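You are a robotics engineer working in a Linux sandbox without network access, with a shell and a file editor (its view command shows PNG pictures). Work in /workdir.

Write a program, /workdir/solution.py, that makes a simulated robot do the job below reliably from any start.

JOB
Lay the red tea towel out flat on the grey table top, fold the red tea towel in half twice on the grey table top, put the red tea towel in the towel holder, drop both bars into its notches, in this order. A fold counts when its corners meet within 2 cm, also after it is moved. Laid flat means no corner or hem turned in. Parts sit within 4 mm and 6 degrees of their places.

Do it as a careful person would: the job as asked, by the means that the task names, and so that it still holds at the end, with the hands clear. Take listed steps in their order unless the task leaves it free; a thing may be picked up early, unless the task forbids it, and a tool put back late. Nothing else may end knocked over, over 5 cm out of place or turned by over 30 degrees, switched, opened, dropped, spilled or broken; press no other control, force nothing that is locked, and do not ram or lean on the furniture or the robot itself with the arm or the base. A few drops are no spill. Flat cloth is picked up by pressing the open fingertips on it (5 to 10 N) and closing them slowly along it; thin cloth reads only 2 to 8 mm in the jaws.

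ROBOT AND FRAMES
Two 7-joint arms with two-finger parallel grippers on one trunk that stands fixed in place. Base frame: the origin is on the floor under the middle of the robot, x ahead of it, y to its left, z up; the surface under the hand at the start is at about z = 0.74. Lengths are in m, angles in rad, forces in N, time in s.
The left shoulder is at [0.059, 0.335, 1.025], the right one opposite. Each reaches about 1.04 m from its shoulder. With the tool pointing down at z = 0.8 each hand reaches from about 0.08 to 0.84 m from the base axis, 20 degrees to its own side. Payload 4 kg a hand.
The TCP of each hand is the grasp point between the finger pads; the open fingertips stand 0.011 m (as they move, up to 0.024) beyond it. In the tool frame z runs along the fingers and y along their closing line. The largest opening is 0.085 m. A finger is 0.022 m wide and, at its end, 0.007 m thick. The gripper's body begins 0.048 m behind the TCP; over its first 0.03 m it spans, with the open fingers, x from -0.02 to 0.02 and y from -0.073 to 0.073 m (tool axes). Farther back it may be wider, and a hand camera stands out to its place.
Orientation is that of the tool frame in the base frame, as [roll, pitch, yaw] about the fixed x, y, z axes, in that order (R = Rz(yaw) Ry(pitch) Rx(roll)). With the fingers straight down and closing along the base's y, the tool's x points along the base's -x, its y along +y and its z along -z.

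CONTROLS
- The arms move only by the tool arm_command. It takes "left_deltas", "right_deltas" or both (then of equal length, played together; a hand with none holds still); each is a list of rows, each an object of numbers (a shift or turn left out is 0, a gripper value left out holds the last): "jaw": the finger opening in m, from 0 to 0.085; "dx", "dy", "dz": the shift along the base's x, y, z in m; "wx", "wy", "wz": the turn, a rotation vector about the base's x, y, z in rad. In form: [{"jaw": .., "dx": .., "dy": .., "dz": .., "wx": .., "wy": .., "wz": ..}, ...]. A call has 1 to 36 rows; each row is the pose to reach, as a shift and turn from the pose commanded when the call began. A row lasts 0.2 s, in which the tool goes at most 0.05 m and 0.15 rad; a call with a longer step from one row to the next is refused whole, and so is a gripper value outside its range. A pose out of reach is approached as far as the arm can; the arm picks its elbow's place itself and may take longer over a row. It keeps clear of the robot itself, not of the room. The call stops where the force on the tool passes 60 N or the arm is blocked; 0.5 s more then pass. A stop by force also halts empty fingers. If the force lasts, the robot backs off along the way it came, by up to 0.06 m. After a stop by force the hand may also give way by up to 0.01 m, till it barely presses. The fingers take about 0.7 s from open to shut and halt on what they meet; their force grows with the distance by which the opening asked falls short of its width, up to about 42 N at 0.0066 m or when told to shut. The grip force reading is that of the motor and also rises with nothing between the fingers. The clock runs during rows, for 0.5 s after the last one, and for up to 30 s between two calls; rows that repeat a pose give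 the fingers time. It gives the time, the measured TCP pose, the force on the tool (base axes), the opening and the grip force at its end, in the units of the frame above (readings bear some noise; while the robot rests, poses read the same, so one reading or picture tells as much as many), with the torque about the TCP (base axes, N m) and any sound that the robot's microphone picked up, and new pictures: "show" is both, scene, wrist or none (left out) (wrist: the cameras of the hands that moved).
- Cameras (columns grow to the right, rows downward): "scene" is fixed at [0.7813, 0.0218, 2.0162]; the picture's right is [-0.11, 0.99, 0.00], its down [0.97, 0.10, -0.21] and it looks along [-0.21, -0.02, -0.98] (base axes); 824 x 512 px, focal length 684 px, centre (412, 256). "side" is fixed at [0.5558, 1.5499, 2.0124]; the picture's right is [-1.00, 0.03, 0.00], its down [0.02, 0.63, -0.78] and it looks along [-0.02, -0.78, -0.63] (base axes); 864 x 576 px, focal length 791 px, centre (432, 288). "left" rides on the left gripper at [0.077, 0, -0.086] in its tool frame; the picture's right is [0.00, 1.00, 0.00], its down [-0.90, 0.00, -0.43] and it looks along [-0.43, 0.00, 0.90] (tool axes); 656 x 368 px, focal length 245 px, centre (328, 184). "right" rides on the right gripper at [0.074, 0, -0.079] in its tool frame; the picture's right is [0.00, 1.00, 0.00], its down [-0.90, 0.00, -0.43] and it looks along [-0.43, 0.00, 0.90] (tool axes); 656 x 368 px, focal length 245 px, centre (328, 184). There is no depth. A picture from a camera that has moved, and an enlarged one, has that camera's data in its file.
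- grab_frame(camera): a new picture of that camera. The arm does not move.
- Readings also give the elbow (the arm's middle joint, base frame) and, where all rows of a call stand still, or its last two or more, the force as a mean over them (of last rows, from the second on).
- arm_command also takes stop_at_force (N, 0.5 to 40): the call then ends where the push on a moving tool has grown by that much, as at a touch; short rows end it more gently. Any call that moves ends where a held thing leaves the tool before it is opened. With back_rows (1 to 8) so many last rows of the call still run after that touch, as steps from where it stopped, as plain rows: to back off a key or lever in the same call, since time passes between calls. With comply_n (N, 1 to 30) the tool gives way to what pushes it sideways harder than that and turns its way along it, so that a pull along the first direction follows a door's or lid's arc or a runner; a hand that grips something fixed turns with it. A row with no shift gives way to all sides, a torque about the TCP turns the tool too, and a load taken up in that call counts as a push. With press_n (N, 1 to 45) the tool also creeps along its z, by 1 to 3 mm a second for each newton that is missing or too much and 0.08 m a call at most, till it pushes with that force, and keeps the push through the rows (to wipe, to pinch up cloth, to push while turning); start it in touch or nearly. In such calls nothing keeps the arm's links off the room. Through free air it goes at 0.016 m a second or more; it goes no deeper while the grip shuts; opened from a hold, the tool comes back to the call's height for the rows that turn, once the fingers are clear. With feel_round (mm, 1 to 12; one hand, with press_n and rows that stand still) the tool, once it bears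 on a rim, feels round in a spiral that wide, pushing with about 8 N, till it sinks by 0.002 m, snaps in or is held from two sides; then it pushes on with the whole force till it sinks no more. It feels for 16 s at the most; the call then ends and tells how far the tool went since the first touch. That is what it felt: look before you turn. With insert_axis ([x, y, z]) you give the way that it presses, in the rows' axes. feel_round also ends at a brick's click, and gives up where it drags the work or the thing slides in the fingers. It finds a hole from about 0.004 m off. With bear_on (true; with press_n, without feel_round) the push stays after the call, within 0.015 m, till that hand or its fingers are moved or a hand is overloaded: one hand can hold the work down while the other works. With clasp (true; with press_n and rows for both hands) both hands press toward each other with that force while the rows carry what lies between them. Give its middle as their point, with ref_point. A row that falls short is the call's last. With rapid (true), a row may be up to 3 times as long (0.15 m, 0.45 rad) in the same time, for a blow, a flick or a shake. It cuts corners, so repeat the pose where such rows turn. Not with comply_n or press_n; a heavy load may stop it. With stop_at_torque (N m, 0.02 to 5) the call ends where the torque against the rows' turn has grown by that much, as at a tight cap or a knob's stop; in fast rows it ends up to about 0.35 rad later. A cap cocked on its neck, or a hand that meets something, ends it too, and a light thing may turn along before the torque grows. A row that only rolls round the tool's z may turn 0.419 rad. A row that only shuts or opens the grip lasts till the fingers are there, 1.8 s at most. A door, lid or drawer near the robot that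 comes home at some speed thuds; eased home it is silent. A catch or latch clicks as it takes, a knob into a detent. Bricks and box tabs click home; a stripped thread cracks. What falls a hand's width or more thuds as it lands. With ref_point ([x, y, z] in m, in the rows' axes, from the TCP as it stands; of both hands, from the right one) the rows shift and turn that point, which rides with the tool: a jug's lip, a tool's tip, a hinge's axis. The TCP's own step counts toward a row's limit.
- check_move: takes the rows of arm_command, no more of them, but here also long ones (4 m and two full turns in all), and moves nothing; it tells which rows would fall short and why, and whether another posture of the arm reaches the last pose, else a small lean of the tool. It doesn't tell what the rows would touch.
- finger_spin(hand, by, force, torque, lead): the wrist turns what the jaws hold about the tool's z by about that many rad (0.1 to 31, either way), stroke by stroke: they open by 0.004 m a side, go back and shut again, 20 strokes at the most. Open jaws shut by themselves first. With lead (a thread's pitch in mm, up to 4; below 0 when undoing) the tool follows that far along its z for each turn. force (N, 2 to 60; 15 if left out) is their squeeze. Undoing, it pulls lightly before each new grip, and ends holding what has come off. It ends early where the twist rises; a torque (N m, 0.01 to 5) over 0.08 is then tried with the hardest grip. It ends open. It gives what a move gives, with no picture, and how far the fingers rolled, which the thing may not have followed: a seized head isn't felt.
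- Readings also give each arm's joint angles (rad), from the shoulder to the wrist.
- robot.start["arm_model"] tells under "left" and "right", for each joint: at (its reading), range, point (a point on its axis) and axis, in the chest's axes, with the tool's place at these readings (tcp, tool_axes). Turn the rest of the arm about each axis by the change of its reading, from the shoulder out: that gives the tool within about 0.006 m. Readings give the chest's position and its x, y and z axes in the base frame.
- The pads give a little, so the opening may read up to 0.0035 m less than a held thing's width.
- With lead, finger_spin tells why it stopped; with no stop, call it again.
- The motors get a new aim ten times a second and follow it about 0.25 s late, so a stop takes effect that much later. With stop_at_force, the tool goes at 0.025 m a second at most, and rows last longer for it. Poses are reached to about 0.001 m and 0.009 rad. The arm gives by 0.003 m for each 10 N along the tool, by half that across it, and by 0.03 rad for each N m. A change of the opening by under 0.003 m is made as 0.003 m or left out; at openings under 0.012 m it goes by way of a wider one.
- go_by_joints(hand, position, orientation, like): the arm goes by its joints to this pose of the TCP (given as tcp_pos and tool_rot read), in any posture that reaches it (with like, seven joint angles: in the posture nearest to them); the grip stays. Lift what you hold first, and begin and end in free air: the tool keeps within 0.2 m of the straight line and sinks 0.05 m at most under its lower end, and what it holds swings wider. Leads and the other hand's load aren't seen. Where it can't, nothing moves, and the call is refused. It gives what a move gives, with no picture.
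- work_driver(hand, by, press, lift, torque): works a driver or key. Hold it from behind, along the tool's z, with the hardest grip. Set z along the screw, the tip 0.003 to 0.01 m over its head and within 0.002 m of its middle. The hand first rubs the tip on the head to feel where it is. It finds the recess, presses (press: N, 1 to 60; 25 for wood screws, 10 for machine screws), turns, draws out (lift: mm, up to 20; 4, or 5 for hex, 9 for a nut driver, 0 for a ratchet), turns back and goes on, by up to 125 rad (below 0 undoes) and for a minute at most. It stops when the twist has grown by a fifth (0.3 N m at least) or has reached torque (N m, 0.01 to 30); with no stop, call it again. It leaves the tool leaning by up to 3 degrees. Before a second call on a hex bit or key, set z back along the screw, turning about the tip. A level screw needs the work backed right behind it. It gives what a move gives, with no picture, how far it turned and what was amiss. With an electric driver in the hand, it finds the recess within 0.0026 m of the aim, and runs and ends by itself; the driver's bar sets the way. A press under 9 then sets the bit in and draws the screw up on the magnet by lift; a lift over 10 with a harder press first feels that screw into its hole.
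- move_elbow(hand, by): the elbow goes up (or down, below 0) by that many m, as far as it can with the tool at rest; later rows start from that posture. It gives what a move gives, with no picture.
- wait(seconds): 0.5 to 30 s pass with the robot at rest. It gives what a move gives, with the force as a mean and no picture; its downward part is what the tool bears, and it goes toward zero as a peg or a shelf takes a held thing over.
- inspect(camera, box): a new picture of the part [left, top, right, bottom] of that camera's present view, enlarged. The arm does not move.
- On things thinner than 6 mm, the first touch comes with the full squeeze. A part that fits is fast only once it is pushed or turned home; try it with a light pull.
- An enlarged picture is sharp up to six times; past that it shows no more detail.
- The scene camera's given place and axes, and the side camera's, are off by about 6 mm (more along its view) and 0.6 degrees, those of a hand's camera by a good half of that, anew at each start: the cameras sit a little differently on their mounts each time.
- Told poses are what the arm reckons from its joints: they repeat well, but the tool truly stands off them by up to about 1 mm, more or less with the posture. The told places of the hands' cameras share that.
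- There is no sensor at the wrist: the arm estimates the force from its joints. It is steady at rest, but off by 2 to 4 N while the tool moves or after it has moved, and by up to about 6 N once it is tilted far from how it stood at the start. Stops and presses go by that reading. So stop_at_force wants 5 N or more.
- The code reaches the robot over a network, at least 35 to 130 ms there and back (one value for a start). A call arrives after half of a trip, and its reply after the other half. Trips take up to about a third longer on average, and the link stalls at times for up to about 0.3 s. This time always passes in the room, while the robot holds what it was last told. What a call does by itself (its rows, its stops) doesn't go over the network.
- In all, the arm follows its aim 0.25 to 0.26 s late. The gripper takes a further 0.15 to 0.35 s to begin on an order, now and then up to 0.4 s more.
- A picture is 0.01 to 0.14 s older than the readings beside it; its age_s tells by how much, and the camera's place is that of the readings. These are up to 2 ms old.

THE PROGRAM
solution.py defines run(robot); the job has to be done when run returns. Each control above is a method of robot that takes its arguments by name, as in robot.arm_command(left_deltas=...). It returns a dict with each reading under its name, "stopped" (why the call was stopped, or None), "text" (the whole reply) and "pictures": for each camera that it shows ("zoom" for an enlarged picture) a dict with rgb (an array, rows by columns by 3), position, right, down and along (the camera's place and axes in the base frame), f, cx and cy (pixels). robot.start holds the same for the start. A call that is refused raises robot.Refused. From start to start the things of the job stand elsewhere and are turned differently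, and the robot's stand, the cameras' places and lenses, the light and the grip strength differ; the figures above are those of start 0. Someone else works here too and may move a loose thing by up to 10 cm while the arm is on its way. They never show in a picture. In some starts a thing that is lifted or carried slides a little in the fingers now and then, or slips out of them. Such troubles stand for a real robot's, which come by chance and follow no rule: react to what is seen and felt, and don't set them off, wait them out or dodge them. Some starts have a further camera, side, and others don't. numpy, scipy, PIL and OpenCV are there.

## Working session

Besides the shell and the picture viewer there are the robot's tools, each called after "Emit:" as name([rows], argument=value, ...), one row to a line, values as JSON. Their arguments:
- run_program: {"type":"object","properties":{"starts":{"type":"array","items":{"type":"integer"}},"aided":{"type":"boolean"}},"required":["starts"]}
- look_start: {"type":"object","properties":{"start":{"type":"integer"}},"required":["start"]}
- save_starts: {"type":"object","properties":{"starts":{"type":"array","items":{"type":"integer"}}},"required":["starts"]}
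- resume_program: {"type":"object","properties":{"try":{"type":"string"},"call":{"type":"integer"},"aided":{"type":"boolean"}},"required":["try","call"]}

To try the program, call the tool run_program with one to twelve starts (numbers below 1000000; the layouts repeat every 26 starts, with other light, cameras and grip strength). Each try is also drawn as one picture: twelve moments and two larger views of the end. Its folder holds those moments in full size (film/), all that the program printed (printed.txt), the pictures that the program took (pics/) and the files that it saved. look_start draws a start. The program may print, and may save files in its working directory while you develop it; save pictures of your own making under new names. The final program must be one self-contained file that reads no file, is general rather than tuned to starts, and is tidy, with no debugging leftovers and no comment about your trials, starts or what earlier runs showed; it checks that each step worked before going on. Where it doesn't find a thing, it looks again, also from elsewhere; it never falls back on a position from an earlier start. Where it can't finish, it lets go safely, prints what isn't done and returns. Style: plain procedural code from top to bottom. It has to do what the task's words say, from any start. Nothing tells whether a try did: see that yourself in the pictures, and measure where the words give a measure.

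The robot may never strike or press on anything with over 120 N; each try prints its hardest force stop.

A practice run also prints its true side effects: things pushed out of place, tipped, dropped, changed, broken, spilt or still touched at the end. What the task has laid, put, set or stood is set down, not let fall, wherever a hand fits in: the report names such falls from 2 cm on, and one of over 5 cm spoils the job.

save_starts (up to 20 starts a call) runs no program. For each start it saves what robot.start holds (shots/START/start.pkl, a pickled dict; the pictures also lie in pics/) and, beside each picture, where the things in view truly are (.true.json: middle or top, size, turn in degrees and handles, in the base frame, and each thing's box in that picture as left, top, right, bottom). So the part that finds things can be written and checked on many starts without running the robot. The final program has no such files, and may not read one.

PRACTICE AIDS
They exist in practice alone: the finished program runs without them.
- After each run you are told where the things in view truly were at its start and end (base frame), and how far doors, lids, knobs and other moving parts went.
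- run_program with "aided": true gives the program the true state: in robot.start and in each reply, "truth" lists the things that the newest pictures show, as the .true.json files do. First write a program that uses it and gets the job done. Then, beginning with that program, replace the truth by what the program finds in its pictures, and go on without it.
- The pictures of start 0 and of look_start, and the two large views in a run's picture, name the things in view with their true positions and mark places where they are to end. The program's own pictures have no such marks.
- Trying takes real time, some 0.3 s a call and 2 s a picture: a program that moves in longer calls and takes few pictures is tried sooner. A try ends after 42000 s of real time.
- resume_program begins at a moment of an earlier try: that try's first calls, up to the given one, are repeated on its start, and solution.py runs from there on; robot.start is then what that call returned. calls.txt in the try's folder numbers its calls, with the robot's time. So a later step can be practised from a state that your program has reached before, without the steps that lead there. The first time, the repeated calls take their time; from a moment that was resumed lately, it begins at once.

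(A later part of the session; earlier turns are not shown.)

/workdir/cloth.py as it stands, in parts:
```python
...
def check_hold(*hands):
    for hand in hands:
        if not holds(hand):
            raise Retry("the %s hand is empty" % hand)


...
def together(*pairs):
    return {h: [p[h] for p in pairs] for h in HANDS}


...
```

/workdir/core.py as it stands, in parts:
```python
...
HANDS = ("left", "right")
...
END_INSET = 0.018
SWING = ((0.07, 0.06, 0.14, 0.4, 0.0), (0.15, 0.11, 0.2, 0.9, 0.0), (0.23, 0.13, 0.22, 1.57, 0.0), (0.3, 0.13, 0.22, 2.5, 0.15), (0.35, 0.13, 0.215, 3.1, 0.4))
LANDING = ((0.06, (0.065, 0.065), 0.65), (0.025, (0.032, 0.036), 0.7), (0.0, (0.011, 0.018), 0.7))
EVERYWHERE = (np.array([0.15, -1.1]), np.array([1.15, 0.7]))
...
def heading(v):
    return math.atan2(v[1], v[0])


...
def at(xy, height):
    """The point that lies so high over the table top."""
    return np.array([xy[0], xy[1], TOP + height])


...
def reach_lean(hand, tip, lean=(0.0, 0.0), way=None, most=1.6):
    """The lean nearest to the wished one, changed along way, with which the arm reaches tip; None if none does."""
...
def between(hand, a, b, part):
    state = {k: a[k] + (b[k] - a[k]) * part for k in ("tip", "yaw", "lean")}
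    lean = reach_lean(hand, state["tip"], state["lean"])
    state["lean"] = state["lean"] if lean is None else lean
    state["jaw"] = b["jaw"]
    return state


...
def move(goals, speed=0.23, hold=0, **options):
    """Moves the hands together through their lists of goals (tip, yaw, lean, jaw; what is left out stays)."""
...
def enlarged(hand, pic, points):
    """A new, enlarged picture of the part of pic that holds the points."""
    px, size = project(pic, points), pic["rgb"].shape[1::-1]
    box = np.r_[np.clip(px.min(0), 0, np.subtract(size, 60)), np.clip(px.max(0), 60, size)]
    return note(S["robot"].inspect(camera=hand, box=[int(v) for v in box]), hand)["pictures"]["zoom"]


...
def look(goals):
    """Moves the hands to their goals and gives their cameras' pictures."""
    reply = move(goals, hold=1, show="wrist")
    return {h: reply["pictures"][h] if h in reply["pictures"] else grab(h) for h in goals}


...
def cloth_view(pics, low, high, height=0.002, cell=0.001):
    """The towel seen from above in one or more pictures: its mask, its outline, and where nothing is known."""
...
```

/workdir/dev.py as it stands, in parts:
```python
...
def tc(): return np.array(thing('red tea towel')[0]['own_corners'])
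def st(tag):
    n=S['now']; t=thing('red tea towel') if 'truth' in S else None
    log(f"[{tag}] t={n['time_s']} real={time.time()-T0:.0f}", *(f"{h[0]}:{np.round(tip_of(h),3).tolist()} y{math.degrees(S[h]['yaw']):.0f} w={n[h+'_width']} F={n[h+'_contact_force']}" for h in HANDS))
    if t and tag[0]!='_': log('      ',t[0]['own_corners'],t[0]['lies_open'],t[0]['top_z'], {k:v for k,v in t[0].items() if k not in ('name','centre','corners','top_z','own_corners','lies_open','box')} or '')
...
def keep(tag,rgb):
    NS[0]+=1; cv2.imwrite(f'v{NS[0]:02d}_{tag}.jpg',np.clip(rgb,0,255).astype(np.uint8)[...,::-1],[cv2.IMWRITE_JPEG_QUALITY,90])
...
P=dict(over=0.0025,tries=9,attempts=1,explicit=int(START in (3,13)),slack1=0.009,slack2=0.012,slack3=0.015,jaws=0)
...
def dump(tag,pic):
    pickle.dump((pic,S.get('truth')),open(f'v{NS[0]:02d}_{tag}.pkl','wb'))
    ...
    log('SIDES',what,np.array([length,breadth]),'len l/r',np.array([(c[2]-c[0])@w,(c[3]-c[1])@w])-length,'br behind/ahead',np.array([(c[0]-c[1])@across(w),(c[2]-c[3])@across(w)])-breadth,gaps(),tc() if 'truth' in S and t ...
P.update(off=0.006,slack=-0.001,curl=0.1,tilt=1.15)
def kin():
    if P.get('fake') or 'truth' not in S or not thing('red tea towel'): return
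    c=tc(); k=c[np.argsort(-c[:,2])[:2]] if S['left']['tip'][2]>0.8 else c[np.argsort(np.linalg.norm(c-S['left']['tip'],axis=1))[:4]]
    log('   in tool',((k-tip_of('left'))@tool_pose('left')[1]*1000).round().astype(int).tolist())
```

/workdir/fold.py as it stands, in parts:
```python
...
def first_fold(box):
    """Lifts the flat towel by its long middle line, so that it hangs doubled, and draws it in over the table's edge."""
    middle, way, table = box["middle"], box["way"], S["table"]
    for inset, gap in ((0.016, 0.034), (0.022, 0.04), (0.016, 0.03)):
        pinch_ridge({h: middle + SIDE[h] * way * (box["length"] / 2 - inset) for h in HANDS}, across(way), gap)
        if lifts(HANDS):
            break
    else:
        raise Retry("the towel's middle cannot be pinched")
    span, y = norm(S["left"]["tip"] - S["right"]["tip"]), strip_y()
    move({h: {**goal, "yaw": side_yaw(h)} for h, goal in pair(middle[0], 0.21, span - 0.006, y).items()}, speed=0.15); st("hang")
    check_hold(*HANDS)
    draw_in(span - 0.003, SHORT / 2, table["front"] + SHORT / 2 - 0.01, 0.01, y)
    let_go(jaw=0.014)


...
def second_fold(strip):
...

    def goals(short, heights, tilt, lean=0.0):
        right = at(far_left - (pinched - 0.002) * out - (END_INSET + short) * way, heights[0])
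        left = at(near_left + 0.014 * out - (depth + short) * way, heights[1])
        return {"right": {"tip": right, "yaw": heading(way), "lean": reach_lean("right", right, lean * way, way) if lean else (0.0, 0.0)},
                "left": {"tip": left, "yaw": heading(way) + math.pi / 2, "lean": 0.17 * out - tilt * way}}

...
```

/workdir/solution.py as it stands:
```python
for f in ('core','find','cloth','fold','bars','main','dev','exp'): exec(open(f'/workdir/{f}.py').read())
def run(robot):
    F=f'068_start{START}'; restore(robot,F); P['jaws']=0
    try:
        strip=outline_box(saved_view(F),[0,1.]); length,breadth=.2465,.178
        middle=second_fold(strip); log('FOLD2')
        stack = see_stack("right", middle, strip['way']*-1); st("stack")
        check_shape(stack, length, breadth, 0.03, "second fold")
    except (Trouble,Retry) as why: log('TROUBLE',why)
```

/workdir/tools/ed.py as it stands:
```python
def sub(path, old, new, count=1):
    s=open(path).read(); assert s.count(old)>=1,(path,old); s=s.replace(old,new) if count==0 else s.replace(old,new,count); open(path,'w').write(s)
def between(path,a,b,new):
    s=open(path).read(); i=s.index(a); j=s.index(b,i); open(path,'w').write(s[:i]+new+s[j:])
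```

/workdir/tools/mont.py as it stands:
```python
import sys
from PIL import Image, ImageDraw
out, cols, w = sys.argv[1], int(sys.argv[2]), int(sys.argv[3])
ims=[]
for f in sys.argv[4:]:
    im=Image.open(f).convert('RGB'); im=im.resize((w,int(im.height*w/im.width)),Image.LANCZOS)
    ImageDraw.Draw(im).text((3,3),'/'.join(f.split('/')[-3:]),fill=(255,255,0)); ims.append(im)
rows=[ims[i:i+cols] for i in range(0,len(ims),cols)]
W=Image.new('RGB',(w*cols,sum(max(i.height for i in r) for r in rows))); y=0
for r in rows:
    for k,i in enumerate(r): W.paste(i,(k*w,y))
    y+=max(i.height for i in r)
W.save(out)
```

```bash
cd /workdir; cat > /tmp/e.py <<'EOF'
exec(open('tools/ed.py').read())
sub('core.py','LANDING = ((0.06, (0.065, 0.065), 0.65), (0.025, (0.032, 0.036), 0.7), (0.0, (0.011, 0.018), 0.7))','LANDING = ((0.06, (0.08, 0.1), 0.6), (0.022, (0.037, 0.05), 0.7), (0.0, (0.011, 0.018), 0.7))')
between('fold.py','    def goals(short, heights, tilt, lean=0.0):','    check_hold(*HANDS)\n    view = cloth_view([pics["left"]]','''    def goals(short, heights, tilt, roll=0.0):
        right = at(far_left - (pinched - 0.002) * out - (END_INSET + short) * way, heights[0])
        left = at(near_left + (0.025 - 0.011 * math.cos(roll)) * out - (depth + short) * way, heights[1])
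        return {"right": {"tip": right, "yaw": heading(way), "lean": reach_lean("right", right, min(0.3, 2 * short) * way, way if short > 0.1 else None)},
                "left": {"tip": left, "yaw": heading(way) + math.pi / 2 + roll, "lean": 0.17 * out - tilt * way}}

    move(together(goals(0.2, (0.2, 0.19), 0.6), goals(0.31, (0.15, 0.14), 0.5, P["up"])), speed=0.15, hold=1); st("curl"); kin()
    check_hold(*HANDS)
    pics = look(together(goals(0.22, (0.18, 0.18), 0.55, -P["down"]), goals(0.13, (0.145, 0.16), 0.55))); st("level"); kin()
''')
EOF
python3 /tmp/e.py; sed -i 's/^P.update(off=0.006,slack=-0.001,curl=0.1,tilt=1.15)/P.update(off=0.006,up=1.3,down=1.1)/' dev.py; cat >> dev.py <<'EOF'
def sidelook(tag):
    c=tc().mean(0)
    for yaw,d,h,tilt in ((math.pi,0.07,0.035,1.1),):
        pic=look({'left':[{'tip':at(c[:2]+[0,0.12],0.12),'jaw':0.085},{'tip':at(c[:2]+[-0.03,d],h+0.04),'yaw':yaw,'lean':(0,-tilt)}]})['left']
        z=enlarged('left',pic,c+np.array([[-.03,.02,-.02],[.08,-.06,.03],[-.03,-.06,.03],[.08,.02,-.02]])); keep(tag,z['rgb']); dump(tag,z)
EOF
sed -i 's/^        check_shape(stack, length, breadth, 0.03, "second fold")/        check_shape(stack, length, breadth, 0.03, "second fold"); move({"right":park("right",0.3)}); sidelook("side")/' solution.py; python3 tools/fake.py fold | cut -c1-90
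```

```text
(0.578, 0.026) sv:e1 f1: K:g49 f2:g15 lk: in:[([0.001, -0.104], 0)] fb:
(0.678, -0.424) sv: f1: K:g49e1 f2:g15 lk: in:[([0.002, -0.105], 1)] fb:
(0.578, -0.374) sv: f1: K:g49 f2:g15[l4 0.10] lk: in:[([0.0, -0.101], 0)] fb:
(0.678, 0.026) sv: f1: K:g49 f2:g15 lk: in:w39[([0.003, -0.103], 2)] fb:
(0.778, 0.026) sv: f1: K:g49 f2:g15 lk: in:w30[([0.003, -0.102], 2)] fb:
(0.578, -0.174) sv: f1:[l4 0.10] K:g49 f2:g15 lk: in:[([0.001, -0.104], 0)] fb:
(0.728, -0.324) sv: f1: K:g49e1 f2:g15 lk: in:[([0.002, -0.104], 1)] fb:
(0.728, -0.024) sv: f1: K:g49 f2:g15 lk: in:[([0.003, -0.102], 2)] fb:
(0.628, -0.024) sv:e2 f1: K:g49 f2:g15 lk: in:[([0.002, -0.105], 1)] fb:
(0.678, -0.074) sv:[r7 0.09]e1d5 f1: K:g49 f2:g15 lk: in:[([0.003, -0.103], 2)] fb:
(0.578, -0.274) sv: f1: K:g49 f2:g15 lk: in:[([0.001, -0.101], 0)] fb:
(0.778, -0.224) sv: f1: K:g49e1 f2:g15 lk: in:[([0.003, -0.102], 2)] fb:
(0.628, -0.224) sv: f1: K:g49 f2:g15[l4 0.10] lk: in:[([0.002, -0.105], 1)] fb:
(0.778, -0.124) sv: f1: K:g49 f2:g15 lk: in:[([0.003, -0.102], 2)] fb:
```

Emit:
resume_program(try="068_start0", call=72, aided=true)

```text
start 0: the program ran to its end; ended at 263 s after 18 calls; force stops 0; side effects: none; picture: runs/073_start0/film.png
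truly, at the start (base frame, m): red tea towel middle [0.424, 0.136, 0.764], its own corners [[0.403, 0.217, 0.745], [0.323, 0.13, 0.741], [0.355, 0.019, 0.758], [0.584, 0.217, 0.746]], 20% lying open; grey table top top [0.578, 0.026, 0.74], turned -90.0 degrees; towel holder top [0.518, -0.274, 0.748], turned -90.0 degrees; dark wooden bar middle [0.284, -0.263, 0.751], turned -5.0 degrees; dark wooden bar middle [0.341, -0.274, 0.751], turned -180.0 degrees; towel holder middle [0.518, -0.274, 0.77], turned -90.0 degrees
truly, at the end (base frame, m): red tea towel middle [0.454, 0.306, 0.744], its own corners [[0.373, 0.419, 0.759], [0.371, 0.421, 0.744], [0.37, 0.425, 0.743], [0.37, 0.424, 0.741]], 26% lying open; grey table top top [0.578, 0.026, 0.74], turned -90.0 degrees; towel holder top [0.518, -0.274, 0.748], turned -90.0 degrees; dark wooden bar middle [0.284, -0.263, 0.751], turned -5.0 degrees; dark wooden bar middle [0.341, -0.274, 0.751], turned -180.0 degrees; scrap dish middle [0.343, 0.634, 0.751], turned -90.0 degrees; tap handle middle [0.428, 0.774, 0.892], turned -90.0 degrees; ribbed cover nut middle [0.468, 0.774, 0.852], turned -90.0 degrees; towel holder middle [0.518, -0.274, 0.77], turned -90.0 degrees
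```

```bash
cd /workdir; for d in $(ls -d runs/* | tail -1); do echo == $d; grep -v -E '^(zone|mount|corner|depths|down|in K|FOLD)' $d/log.txt | cut -c1-165; python3 tools/mont.py /tmp/m.jpg 2 700 $d/v04_stack.jpg $d/v05_side.jpg; done
```

```text
== runs/073_start0
box [0.454, 0.181] 89.9 0.495 0.1768 0.0071 0.0085 [0.002, 0.009, 0.003, 0.006] [0.503, 0.19] free 1.0
   elbow left 0.436 -0.2094 -0.211 3.1 None
[shut] t=218.6 real=62 l:[0.389, 0.516, 0.99] y180 w=0.0851 F=[1.5, -1.1, -0.8] r:[0.528, -0.043, 0.743] y270 w=0.0053 F=[1.4, 0.1, 6.3]
       [[0.377, -0.068, 0.741], [0.38, -0.056, 0.756], [0.373, 0.431, 0.743], [0.373, 0.43, 0.741]] 0.5 0.756 
flap K-guess [0.013, -0.008, -0.003] [-0.011, -0.001, -0.0] lean [-0.001, 0.396]
K K-guess [-0.004, -0.007, -0.002] [-0.007, 0.001, -0.005] lean [-0.001, 0.396]
[K] t=235.4 real=219 l:[0.387, 0.348, 0.808] y110 w=0.0023 F=[2.1, 0.9, -0.1] r:[0.396, 0.306, 0.955] y92 w=0.0023 F=[-0.9, 1.2, -2.2]
       [[0.381, 0.379, 0.807], [0.384, 0.371, 0.81], [0.371, 0.422, 0.743], [0.371, 0.421, 0.741]] 0.24 0.971 
   tight 0.0184 20 20
[curl] t=240.2 real=273 l:[0.395, 0.092, 0.881] y254 w=0.0023 F=[4.0, 0.2, 0.7] r:[0.524, 0.099, 0.89] y90 w=0.0023 F=[-3.7, 1.3, -2.0]
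       [[0.387, 0.091, 0.91], [0.387, 0.092, 0.905], [0.371, 0.422, 0.743], [0.371, 0.421, 0.741]] 0.36 0.91 
   in tool [[-15, 1, -26], [-12, -1, -22]]
   tight 0.0144 1 27
[level] t=246.3 real=344 l:[0.384, 0.273, 0.898] y180 w=0.0023 F=[4.8, 0.5, -0.3] r:[0.524, 0.281, 0.886] y90 w=0.0026 F=[-6.7, -0.1, 1.1]
       [[0.365, 0.285, 0.918], [0.371, 0.284, 0.914], [0.371, 0.422, 0.743], [0.371, 0.421, 0.741]] 0.26 0.926 
   in tool [[-15, 1, -26], [-10, -1, -21]]
shift [0.0, -0.012] [0.371, 0.421] depth 0.0325
[landed] t=249.2 real=377 l:[0.385, 0.391, 0.758] y180 w=0.0023 F=[4.1, 0.4, -1.3] r:[0.53, 0.399, 0.752] y90 w=0.0023 F=[-4.1, -0.7, -0.5]
       [[0.368, 0.406, 0.776], [0.371, 0.404, 0.772], [0.373, 0.425, 0.743], [0.373, 0.424, 0.741]] 0.26 0.783 
   in tool [[-10, -1, -21], [-12, 1, -26], [-12, -36, -11], [-12, -35, -13]]
[free] t=253.6 real=407 l:[0.388, 0.651, 0.99] y180 w=0.0224 F=[0.2, -1.1, -0.5] r:[0.531, 0.368, 0.859] y90 w=0.0125 F=[0.2, 0.0, -1.5]
       [[0.373, 0.419, 0.759], [0.371, 0.421, 0.744], [0.37, 0.425, 0.743], [0.37, 0.424, 0.741]] 0.26 0.759 
gaps [0.015, 0.002, 0.019, 0.004, 0.017, 0.004]
box [0.457, 0.304] -88.9 0.2463 0.1789 0.0029 0.0019 [0.003, 0.002, 0.003, 0.003] [0.249, 0.182] free 1.0
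[stack] t=256.8 real=415 l:[0.389, 0.651, 0.99] y180 w=0.0224 F=[-0.1, -1.1, 0.0] r:[0.43, 0.266, 0.948] y180 w=0.0851 F=[0.0, 0.5, -1.0]
       [[0.373, 0.419, 0.759], [0.371, 0.421, 0.744], [0.37, 0.425, 0.743], [0.37, 0.424, 0.741]] 0.26 0.759 
SIDES second fold [0.246, 0.178] len l/r [-0.0, 0.001] br behind/ahead [0.0, 0.003] [0.015, 0.002, 0.019, 0.004, 0.017, 0.004] [[0.373, 0.419, 0.759], [0.371, 0.421,
```

View /tmp/m.jpg

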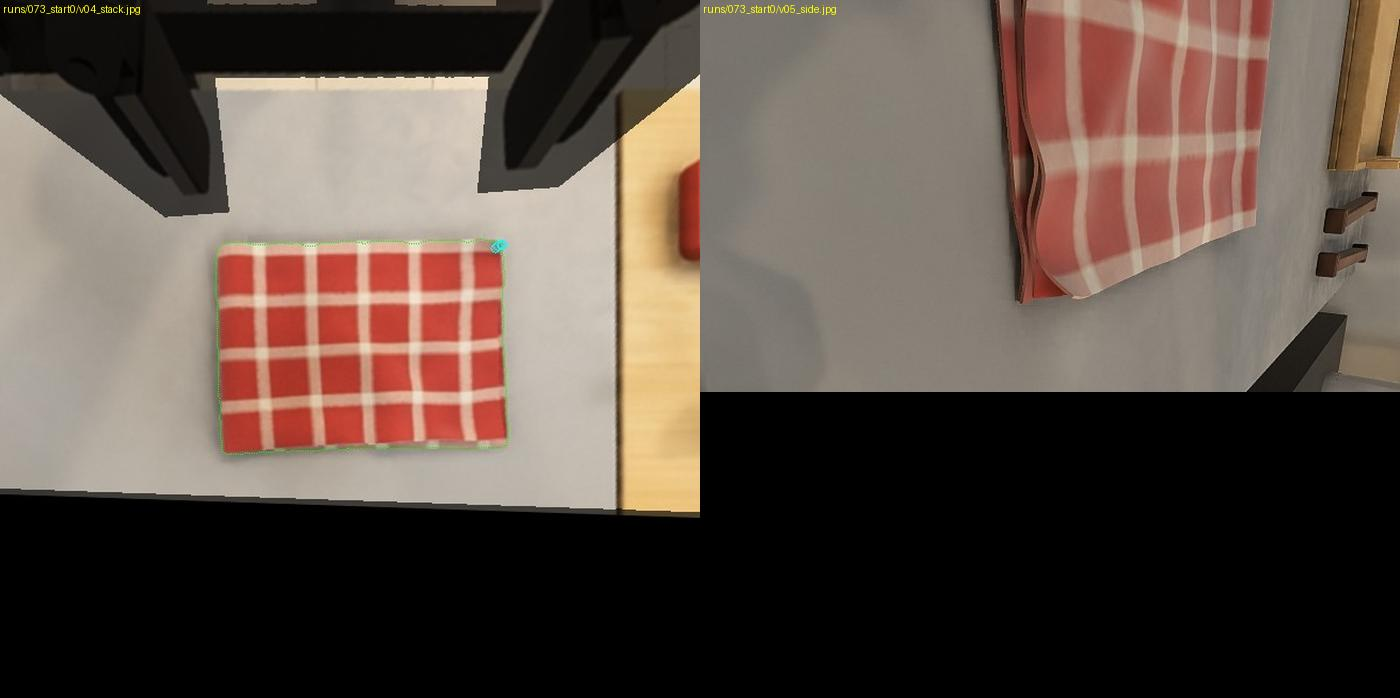

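```bash
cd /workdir
cat > /tmp/e.py <<'EOF'
exec(open('tools/ed.py').read())
sub('fold.py','(0.025 - 0.011 * math.cos(roll)) * out','(0.019 + P["off"] - 0.011 * math.cos(roll)) * out')
sub('fold.py','goals(0.2, (0.2, 0.19), 0.6), goals(0.31, (0.15, 0.14), 0.5, P["up"])','goals(0.2, (0.2, 0.19), 0.7, -P["down"]), goals(0.31, (0.15, 0.14), 0.55, -P["down"])')
sub('fold.py','goals(0.22, (0.18, 0.18), 0.55, -P["down"])','goals(0.22, (0.18, 0.18), 0.55, -P["down"] / 2)')
EOF
python3 /tmp/e.py; sed -i 's/^P.update(off=0.006,up=1.3,down=1.1)/P.update(off=-0.004,down=1.3)/' dev.py; python3 tools/fake.py fold | cut -c1-70 | head -7
```

```text
(0.578, 0.026) sv:e1 f1: K:g49 f2:g37 lk: in:[([0.001, -0.104], 0)] fb
(0.678, -0.424) sv: f1: K:g49e1 f2:g37[l4 0.10] lk: in:[([0.002, -0.10
(0.578, -0.374) sv: f1: K:g49 f2:g37[l4 0.08] lk: in:[([0.0, -0.101], 
(0.678, 0.026) sv: f1: K:g49 f2:g37 lk: in:w39[([0.003, -0.103], 2)] f
(0.778, 0.026) sv: f1: K:g49 f2:g39 lk: in:w30[([0.003, -0.102], 2)] f
(0.578, -0.174) sv: f1:[l4 0.10] K:g49 f2:g37[l4 0.09] lk: in:[([0.001
(0.728, -0.324) sv: f1: K:g49e1 f2:g37 lk: in:[([0.002, -0.104], 1)] f
```

Emit:
resume_program(try="068_start0", call=72, aided=true)

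```text
start 0: the program ran to its end; ended at 258 s after 18 calls; force stops 0; side effects: none; picture: runs/074_start0/film.png
truly, at the start (base frame, m): red tea towel middle [0.424, 0.136, 0.764], its own corners [[0.403, 0.217, 0.745], [0.323, 0.13, 0.741], [0.355, 0.019, 0.758], [0.584, 0.217, 0.746]], 20% lying open; grey table top top [0.578, 0.026, 0.74], turned -90.0 degrees; towel holder top [0.518, -0.274, 0.748], turned -90.0 degrees; dark wooden bar middle [0.284, -0.263, 0.751], turned -5.0 degrees; dark wooden bar middle [0.341, -0.274, 0.751], turned -180.0 degrees; towel holder middle [0.518, -0.274, 0.77], turned -90.0 degrees
truly, at the end (base frame, m): red tea towel middle [0.456, 0.31, 0.744], its own corners [[0.367, 0.423, 0.761], [0.371, 0.423, 0.745], [0.368, 0.426, 0.743], [0.368, 0.425, 0.741]], 26% lying open; grey table top top [0.578, 0.026, 0.74], turned -90.0 degrees; towel holder top [0.518, -0.274, 0.748], turned -90.0 degrees; dark wooden bar middle [0.284, -0.263, 0.751], turned -5.0 degrees; dark wooden bar middle [0.341, -0.274, 0.751], turned -180.0 degrees; scrap dish middle [0.343, 0.634, 0.751], turned -90.0 degrees; tap handle middle [0.428, 0.774, 0.892], turned -90.0 degrees; ribbed cover nut middle [0.468, 0.774, 0.852], turned -90.0 degrees; towel holder middle [0.518, -0.274, 0.77], turned -90.0 degrees
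```

```bash
cd /workdir; for d in $(ls -d runs/* | tail -1); do echo == $d; grep -v -E '^(zone|mount|corner|depths|down|in K|FOLD)' $d/log.txt | cut -c1-165; python3 tools/mont.py /tmp/m.jpg 2 700 $d/v04_stack.jpg $d/v05_side.jpg; done
```

```text
== runs/074_start0
box [0.454, 0.181] 89.9 0.495 0.1768 0.0071 0.0085 [0.002, 0.009, 0.003, 0.006] [0.503, 0.19] free 1.0
   elbow left 0.436 -0.2094 -0.211 3.1 None
[shut] t=218.6 real=64 l:[0.39, 0.516, 0.99] y180 w=0.0851 F=[0.5, -0.9, -0.2] r:[0.528, -0.044, 0.743] y270 w=0.005 F=[2.4, 0.1, 7.3]
       [[0.377, -0.068, 0.741], [0.38, -0.056, 0.756], [0.373, 0.431, 0.743], [0.373, 0.43, 0.741]] 0.5 0.756 
flap K-guess [0.017, -0.013, -0.004] [-0.007, -0.001, 0.001] lean [0.001, 0.398]
K K-guess [0.002, -0.012, -0.002] [-0.002, 0.001, -0.004] lean [0.001, 0.398]
[K] t=235.7 real=326 l:[0.388, 0.35, 0.799] y110 w=0.0023 F=[0.3, 0.7, 0.2] r:[0.396, 0.304, 0.955] y92 w=0.0023 F=[-1.0, 0.7, -1.8]
       [[0.385, 0.378, 0.808], [0.389, 0.365, 0.81], [0.371, 0.422, 0.743], [0.371, 0.421, 0.741]] 0.24 0.971 
[curl] t=238.9 real=393 l:[0.386, 0.094, 0.881] y106 w=0.0023 F=[7.8, 1.1, -0.9] r:[0.522, 0.099, 0.889] y90 w=0.0023 F=[-6.9, -1.3, -1.2]
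       [[0.379, 0.114, 0.902], [0.384, 0.102, 0.898], [0.371, 0.422, 0.743], [0.371, 0.421, 0.741]] 0.36 0.921 
   in tool [[-6, 0, -30], [3, -1, -19]]
[level] t=241.8 real=442 l:[0.375, 0.271, 0.9] y180 w=0.0023 F=[6.1, -0.1, -2.0] r:[0.527, 0.279, 0.886] y90 w=0.0026 F=[-5.4, -0.1, 0.8]
       [[0.366, 0.286, 0.924], [0.373, 0.282, 0.916], [0.371, 0.422, 0.743], [0.371, 0.421, 0.741]] 0.26 0.927 
   in tool [[-4, 1, -29], [1, 0, -19]]
shift [0.0, -0.012] [0.371, 0.42] depth 0.031
[landed] t=244.7 real=492 l:[0.375, 0.391, 0.759] y180 w=0.0023 F=[5.6, 0.4, -0.6] r:[0.527, 0.4, 0.752] y90 w=0.0026 F=[-4.4, 0.0, 0.0]
       [[0.366, 0.41, 0.781], [0.374, 0.404, 0.773], [0.369, 0.424, 0.743], [0.369, 0.423, 0.741]] 0.26 0.784 
   in tool [[2, 0, -19], [-4, 1, -30], [-7, -35, -10], [-7, -35, -8]]
[free] t=249.1 real=535 l:[0.388, 0.651, 0.988] y180 w=0.0224 F=[0.3, -0.5, 0.5] r:[0.53, 0.368, 0.858] y90 w=0.0129 F=[0.8, 1.6, -0.4]
       [[0.367, 0.423, 0.761], [0.371, 0.423, 0.745], [0.368, 0.426, 0.743], [0.368, 0.425, 0.741]] 0.26 0.762 
gaps [0.016, 0.002, 0.02, 0.005, 0.018, 0.005]
box [0.458, 0.308] -87.1 0.2458 0.1799 0.0031 0.0033 [0.0, 0.002, 0.004, 0.003] [0.25, 0.182] free 1.0
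[stack] t=252.3 real=545 l:[0.388, 0.651, 0.988] y180 w=0.0224 F=[0.8, -0.7, -0.2] r:[0.431, 0.269, 0.949] y180 w=0.0851 F=[0.5, 0.9, -1.2]
       [[0.367, 0.423, 0.761], [0.371, 0.423, 0.745], [0.368, 0.426, 0.743], [0.368, 0.425, 0.741]] 0.26 0.762 
SIDES second fold [0.246, 0.178] len l/r [0.001, 0.001] br behind/ahead [0.001, 0.003] [0.016, 0.002, 0.02, 0.005, 0.018, 0.005] [[0.367, 0.423, 0.761], [0.371, 0.42
```

View /tmp/m.jpg

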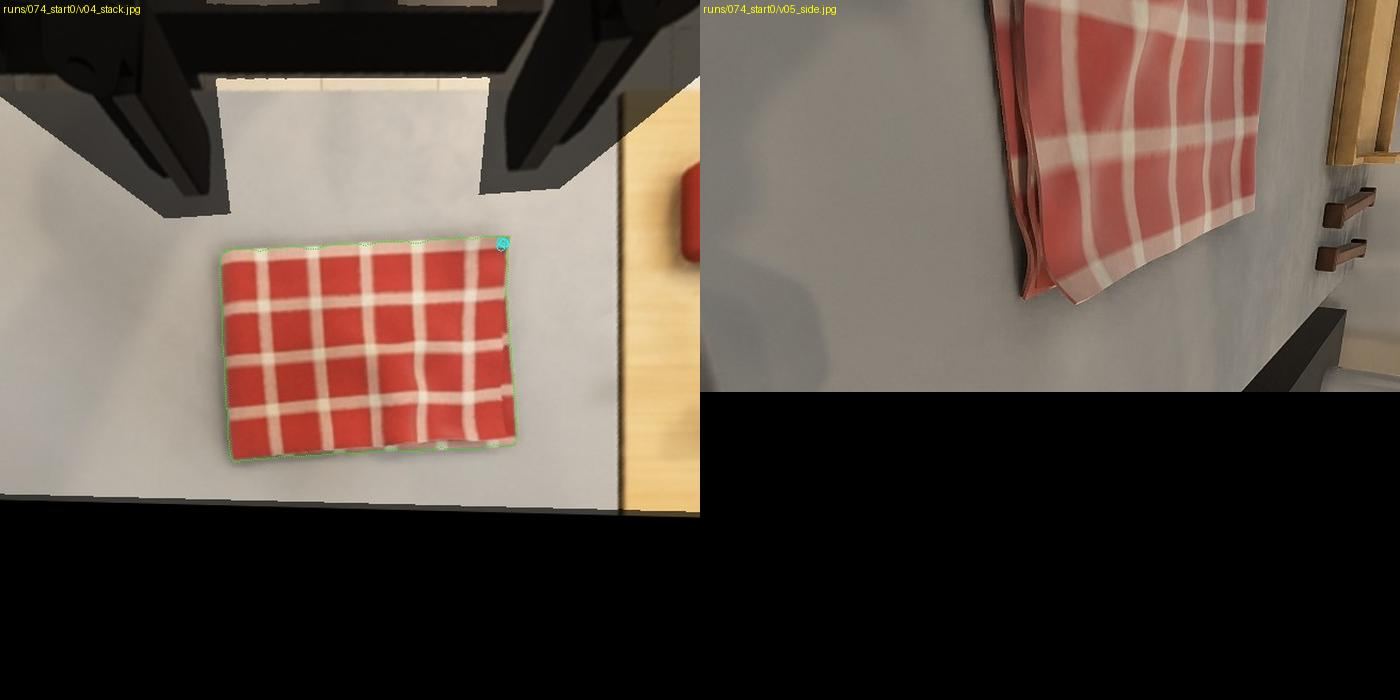

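```bash
cd /workdir
cat > /tmp/e.py <<'EOF'
exec(open('tools/ed.py').read())
sub('fold.py','goals(0.2, (0.2, 0.19), 0.7, -P["down"]), goals(0.31','goals(0.2, (0.2, 0.19), 0.7, -1.4), goals(0.31')
sub('fold.py','(0.019 + P["off"] - 0.011 * math.cos(roll)) * out','(0.02 + P["off"] - 0.012 * math.cos(roll)) * out')
EOF
python3 /tmp/e.py; sed -i 's/^P.update(off=-0.004,down=1.3)/P.update(off=0.0,down=2.2)/' dev.py; python3 tools/fake.py fold | cut -c1-70 | head -7
```

```text
(0.578, 0.026) sv:e1 f1: K:g49 f2:g14 lk: in:[([0.001, -0.104], 0)] fb
(0.678, -0.424) sv: f1: K:g49e1 f2:g14[l4 0.09] lk: in:[([0.002, -0.10
(0.578, -0.374) sv: f1: K:g49 f2:g14[l4 0.08] lk: in:[([0.0, -0.101], 
(0.678, 0.026) sv: f1: K:g49 f2:g14 lk: in:w39[([0.003, -0.103], 2)] f
(0.778, 0.026) sv: f1: K:g49 f2:g14 lk: in:w30[([0.003, -0.102], 2)] f
(0.578, -0.174) sv: f1:[l4 0.10] K:g49 f2:g14[l4 0.09] lk: in:[([0.001
(0.728, -0.324) sv: f1: K:g49e1 f2:g14 lk: in:[([0.002, -0.104], 1)] f
```

Emit:
resume_program(try="068_start0", call=72, aided=true)

```text
start 0: the program ran to its end; ended at 259 s after 18 calls; force stops 0; side effects: none; picture: runs/075_start0/film.png
truly, at the start (base frame, m): red tea towel middle [0.424, 0.136, 0.764], its own corners [[0.403, 0.217, 0.745], [0.323, 0.13, 0.741], [0.355, 0.019, 0.758], [0.584, 0.217, 0.746]], 20% lying open; grey table top top [0.578, 0.026, 0.74], turned -90.0 degrees; towel holder top [0.518, -0.274, 0.748], turned -90.0 degrees; dark wooden bar middle [0.284, -0.263, 0.751], turned -5.0 degrees; dark wooden bar middle [0.341, -0.274, 0.751], turned -180.0 degrees; towel holder middle [0.518, -0.274, 0.77], turned -90.0 degrees
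truly, at the end (base frame, m): red tea towel middle [0.457, 0.309, 0.744], its own corners [[0.369, 0.421, 0.758], [0.374, 0.422, 0.745], [0.369, 0.427, 0.743], [0.369, 0.425, 0.741]], 26% lying open; grey table top top [0.578, 0.026, 0.74], turned -90.0 degrees; towel holder top [0.518, -0.274, 0.748], turned -90.0 degrees; dark wooden bar middle [0.284, -0.263, 0.751], turned -5.0 degrees; dark wooden bar middle [0.341, -0.274, 0.751], turned -180.0 degrees; scrap dish middle [0.343, 0.634, 0.751], turned -90.0 degrees; ribbed cover nut middle [0.468, 0.774, 0.852], turned -90.0 degrees; tap handle middle [0.428, 0.774, 0.892], turned -90.0 degrees; towel holder middle [0.518, -0.274, 0.77], turned -90.0 degrees
```

```bash
cd /workdir; for d in $(ls -d runs/* | tail -1); do echo == $d; grep -v -E '^(zone|mount|corner|depths|down|in K|FOLD)' $d/log.txt | tail -19 | cut -c1-165; python3 tools/mont.py /tmp/m.jpg 2 600 $d/v04_stack.jpg $d/v05_side.jpg; done
```

```text
== runs/075_start0
   tight 0.0155 14 14
[curl] t=238.9 real=400 l:[0.403, 0.093, 0.881] y55 w=0.0023 F=[7.9, 1.3, -0.9] r:[0.522, 0.099, 0.89] y90 w=0.0023 F=[-6.8, -1.3, -1.6]
       [[0.404, 0.115, 0.9], [0.4, 0.103, 0.897], [0.371, 0.422, 0.743], [0.371, 0.421, 0.741]] 0.36 0.914 
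   in tool [[-11, 1, -27], [-1, 0, -19]]
   tight 0.0094 0 17
[level] t=242.9 real=486 l:[0.377, 0.272, 0.9] y179 w=0.0023 F=[6.4, -0.3, -1.8] r:[0.526, 0.279, 0.886] y90 w=0.0026 F=[-6.7, 0.1, 0.7]
       [[0.364, 0.285, 0.921], [0.372, 0.282, 0.915], [0.371, 0.422, 0.743], [0.371, 0.421, 0.741]] 0.26 0.925 
   in tool [[-9, 1, -27], [-2, 0, -19]]
shift [0.0, -0.012] [0.371, 0.42] depth 0.031
[landed] t=245.8 real=543 l:[0.38, 0.392, 0.758] y180 w=0.0023 F=[5.3, -0.9, -0.4] r:[0.529, 0.4, 0.753] y90 w=0.0026 F=[-5.6, 0.9, 1.0]
       [[0.367, 0.409, 0.777], [0.375, 0.405, 0.772], [0.371, 0.426, 0.743], [0.371, 0.425, 0.741]] 0.26 0.783 
   in tool [[-2, 0, -20], [-9, 0, -27], [-9, -35, -10], [-9, -35, -12]]
[free] t=249.7 real=595 l:[0.387, 0.65, 0.99] y180 w=0.0224 F=[0.1, -0.4, 0.1] r:[0.531, 0.368, 0.857] y90 w=0.0116 F=[-0.7, 0.8, -2.3]
       [[0.369, 0.421, 0.758], [0.374, 0.422, 0.745], [0.369, 0.427, 0.743], [0.369, 0.425, 0.741]] 0.26 0.759 
gaps [0.014, 0.003, 0.017, 0.007, 0.016, 0.007]
box [0.459, 0.307] -87.4 0.2463 0.1779 0.0032 0.0022 [0.001, 0.002, 0.004, 0.002] [0.249, 0.182] free 1.0
[stack] t=252.9 real=608 l:[0.387, 0.65, 0.99] y180 w=0.0224 F=[0.4, -0.4, 0.1] r:[0.432, 0.268, 0.948] y180 w=0.0851 F=[-1.4, 0.2, -0.8]
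       [[0.369, 0.421, 0.758], [0.374, 0.422, 0.745], [0.369, 0.427, 0.743], [0.369, 0.425, 0.741]] 0.26 0.759 
SIDES second fold [0.246, 0.178] len l/r [0.001, 0.001] br behind/ahead [-0.0, 0.003] [0.014, 0.003, 0.017, 0.007, 0.016, 0.007] [[0.369, 0.421, 0.758], [0.374, 0.42
```

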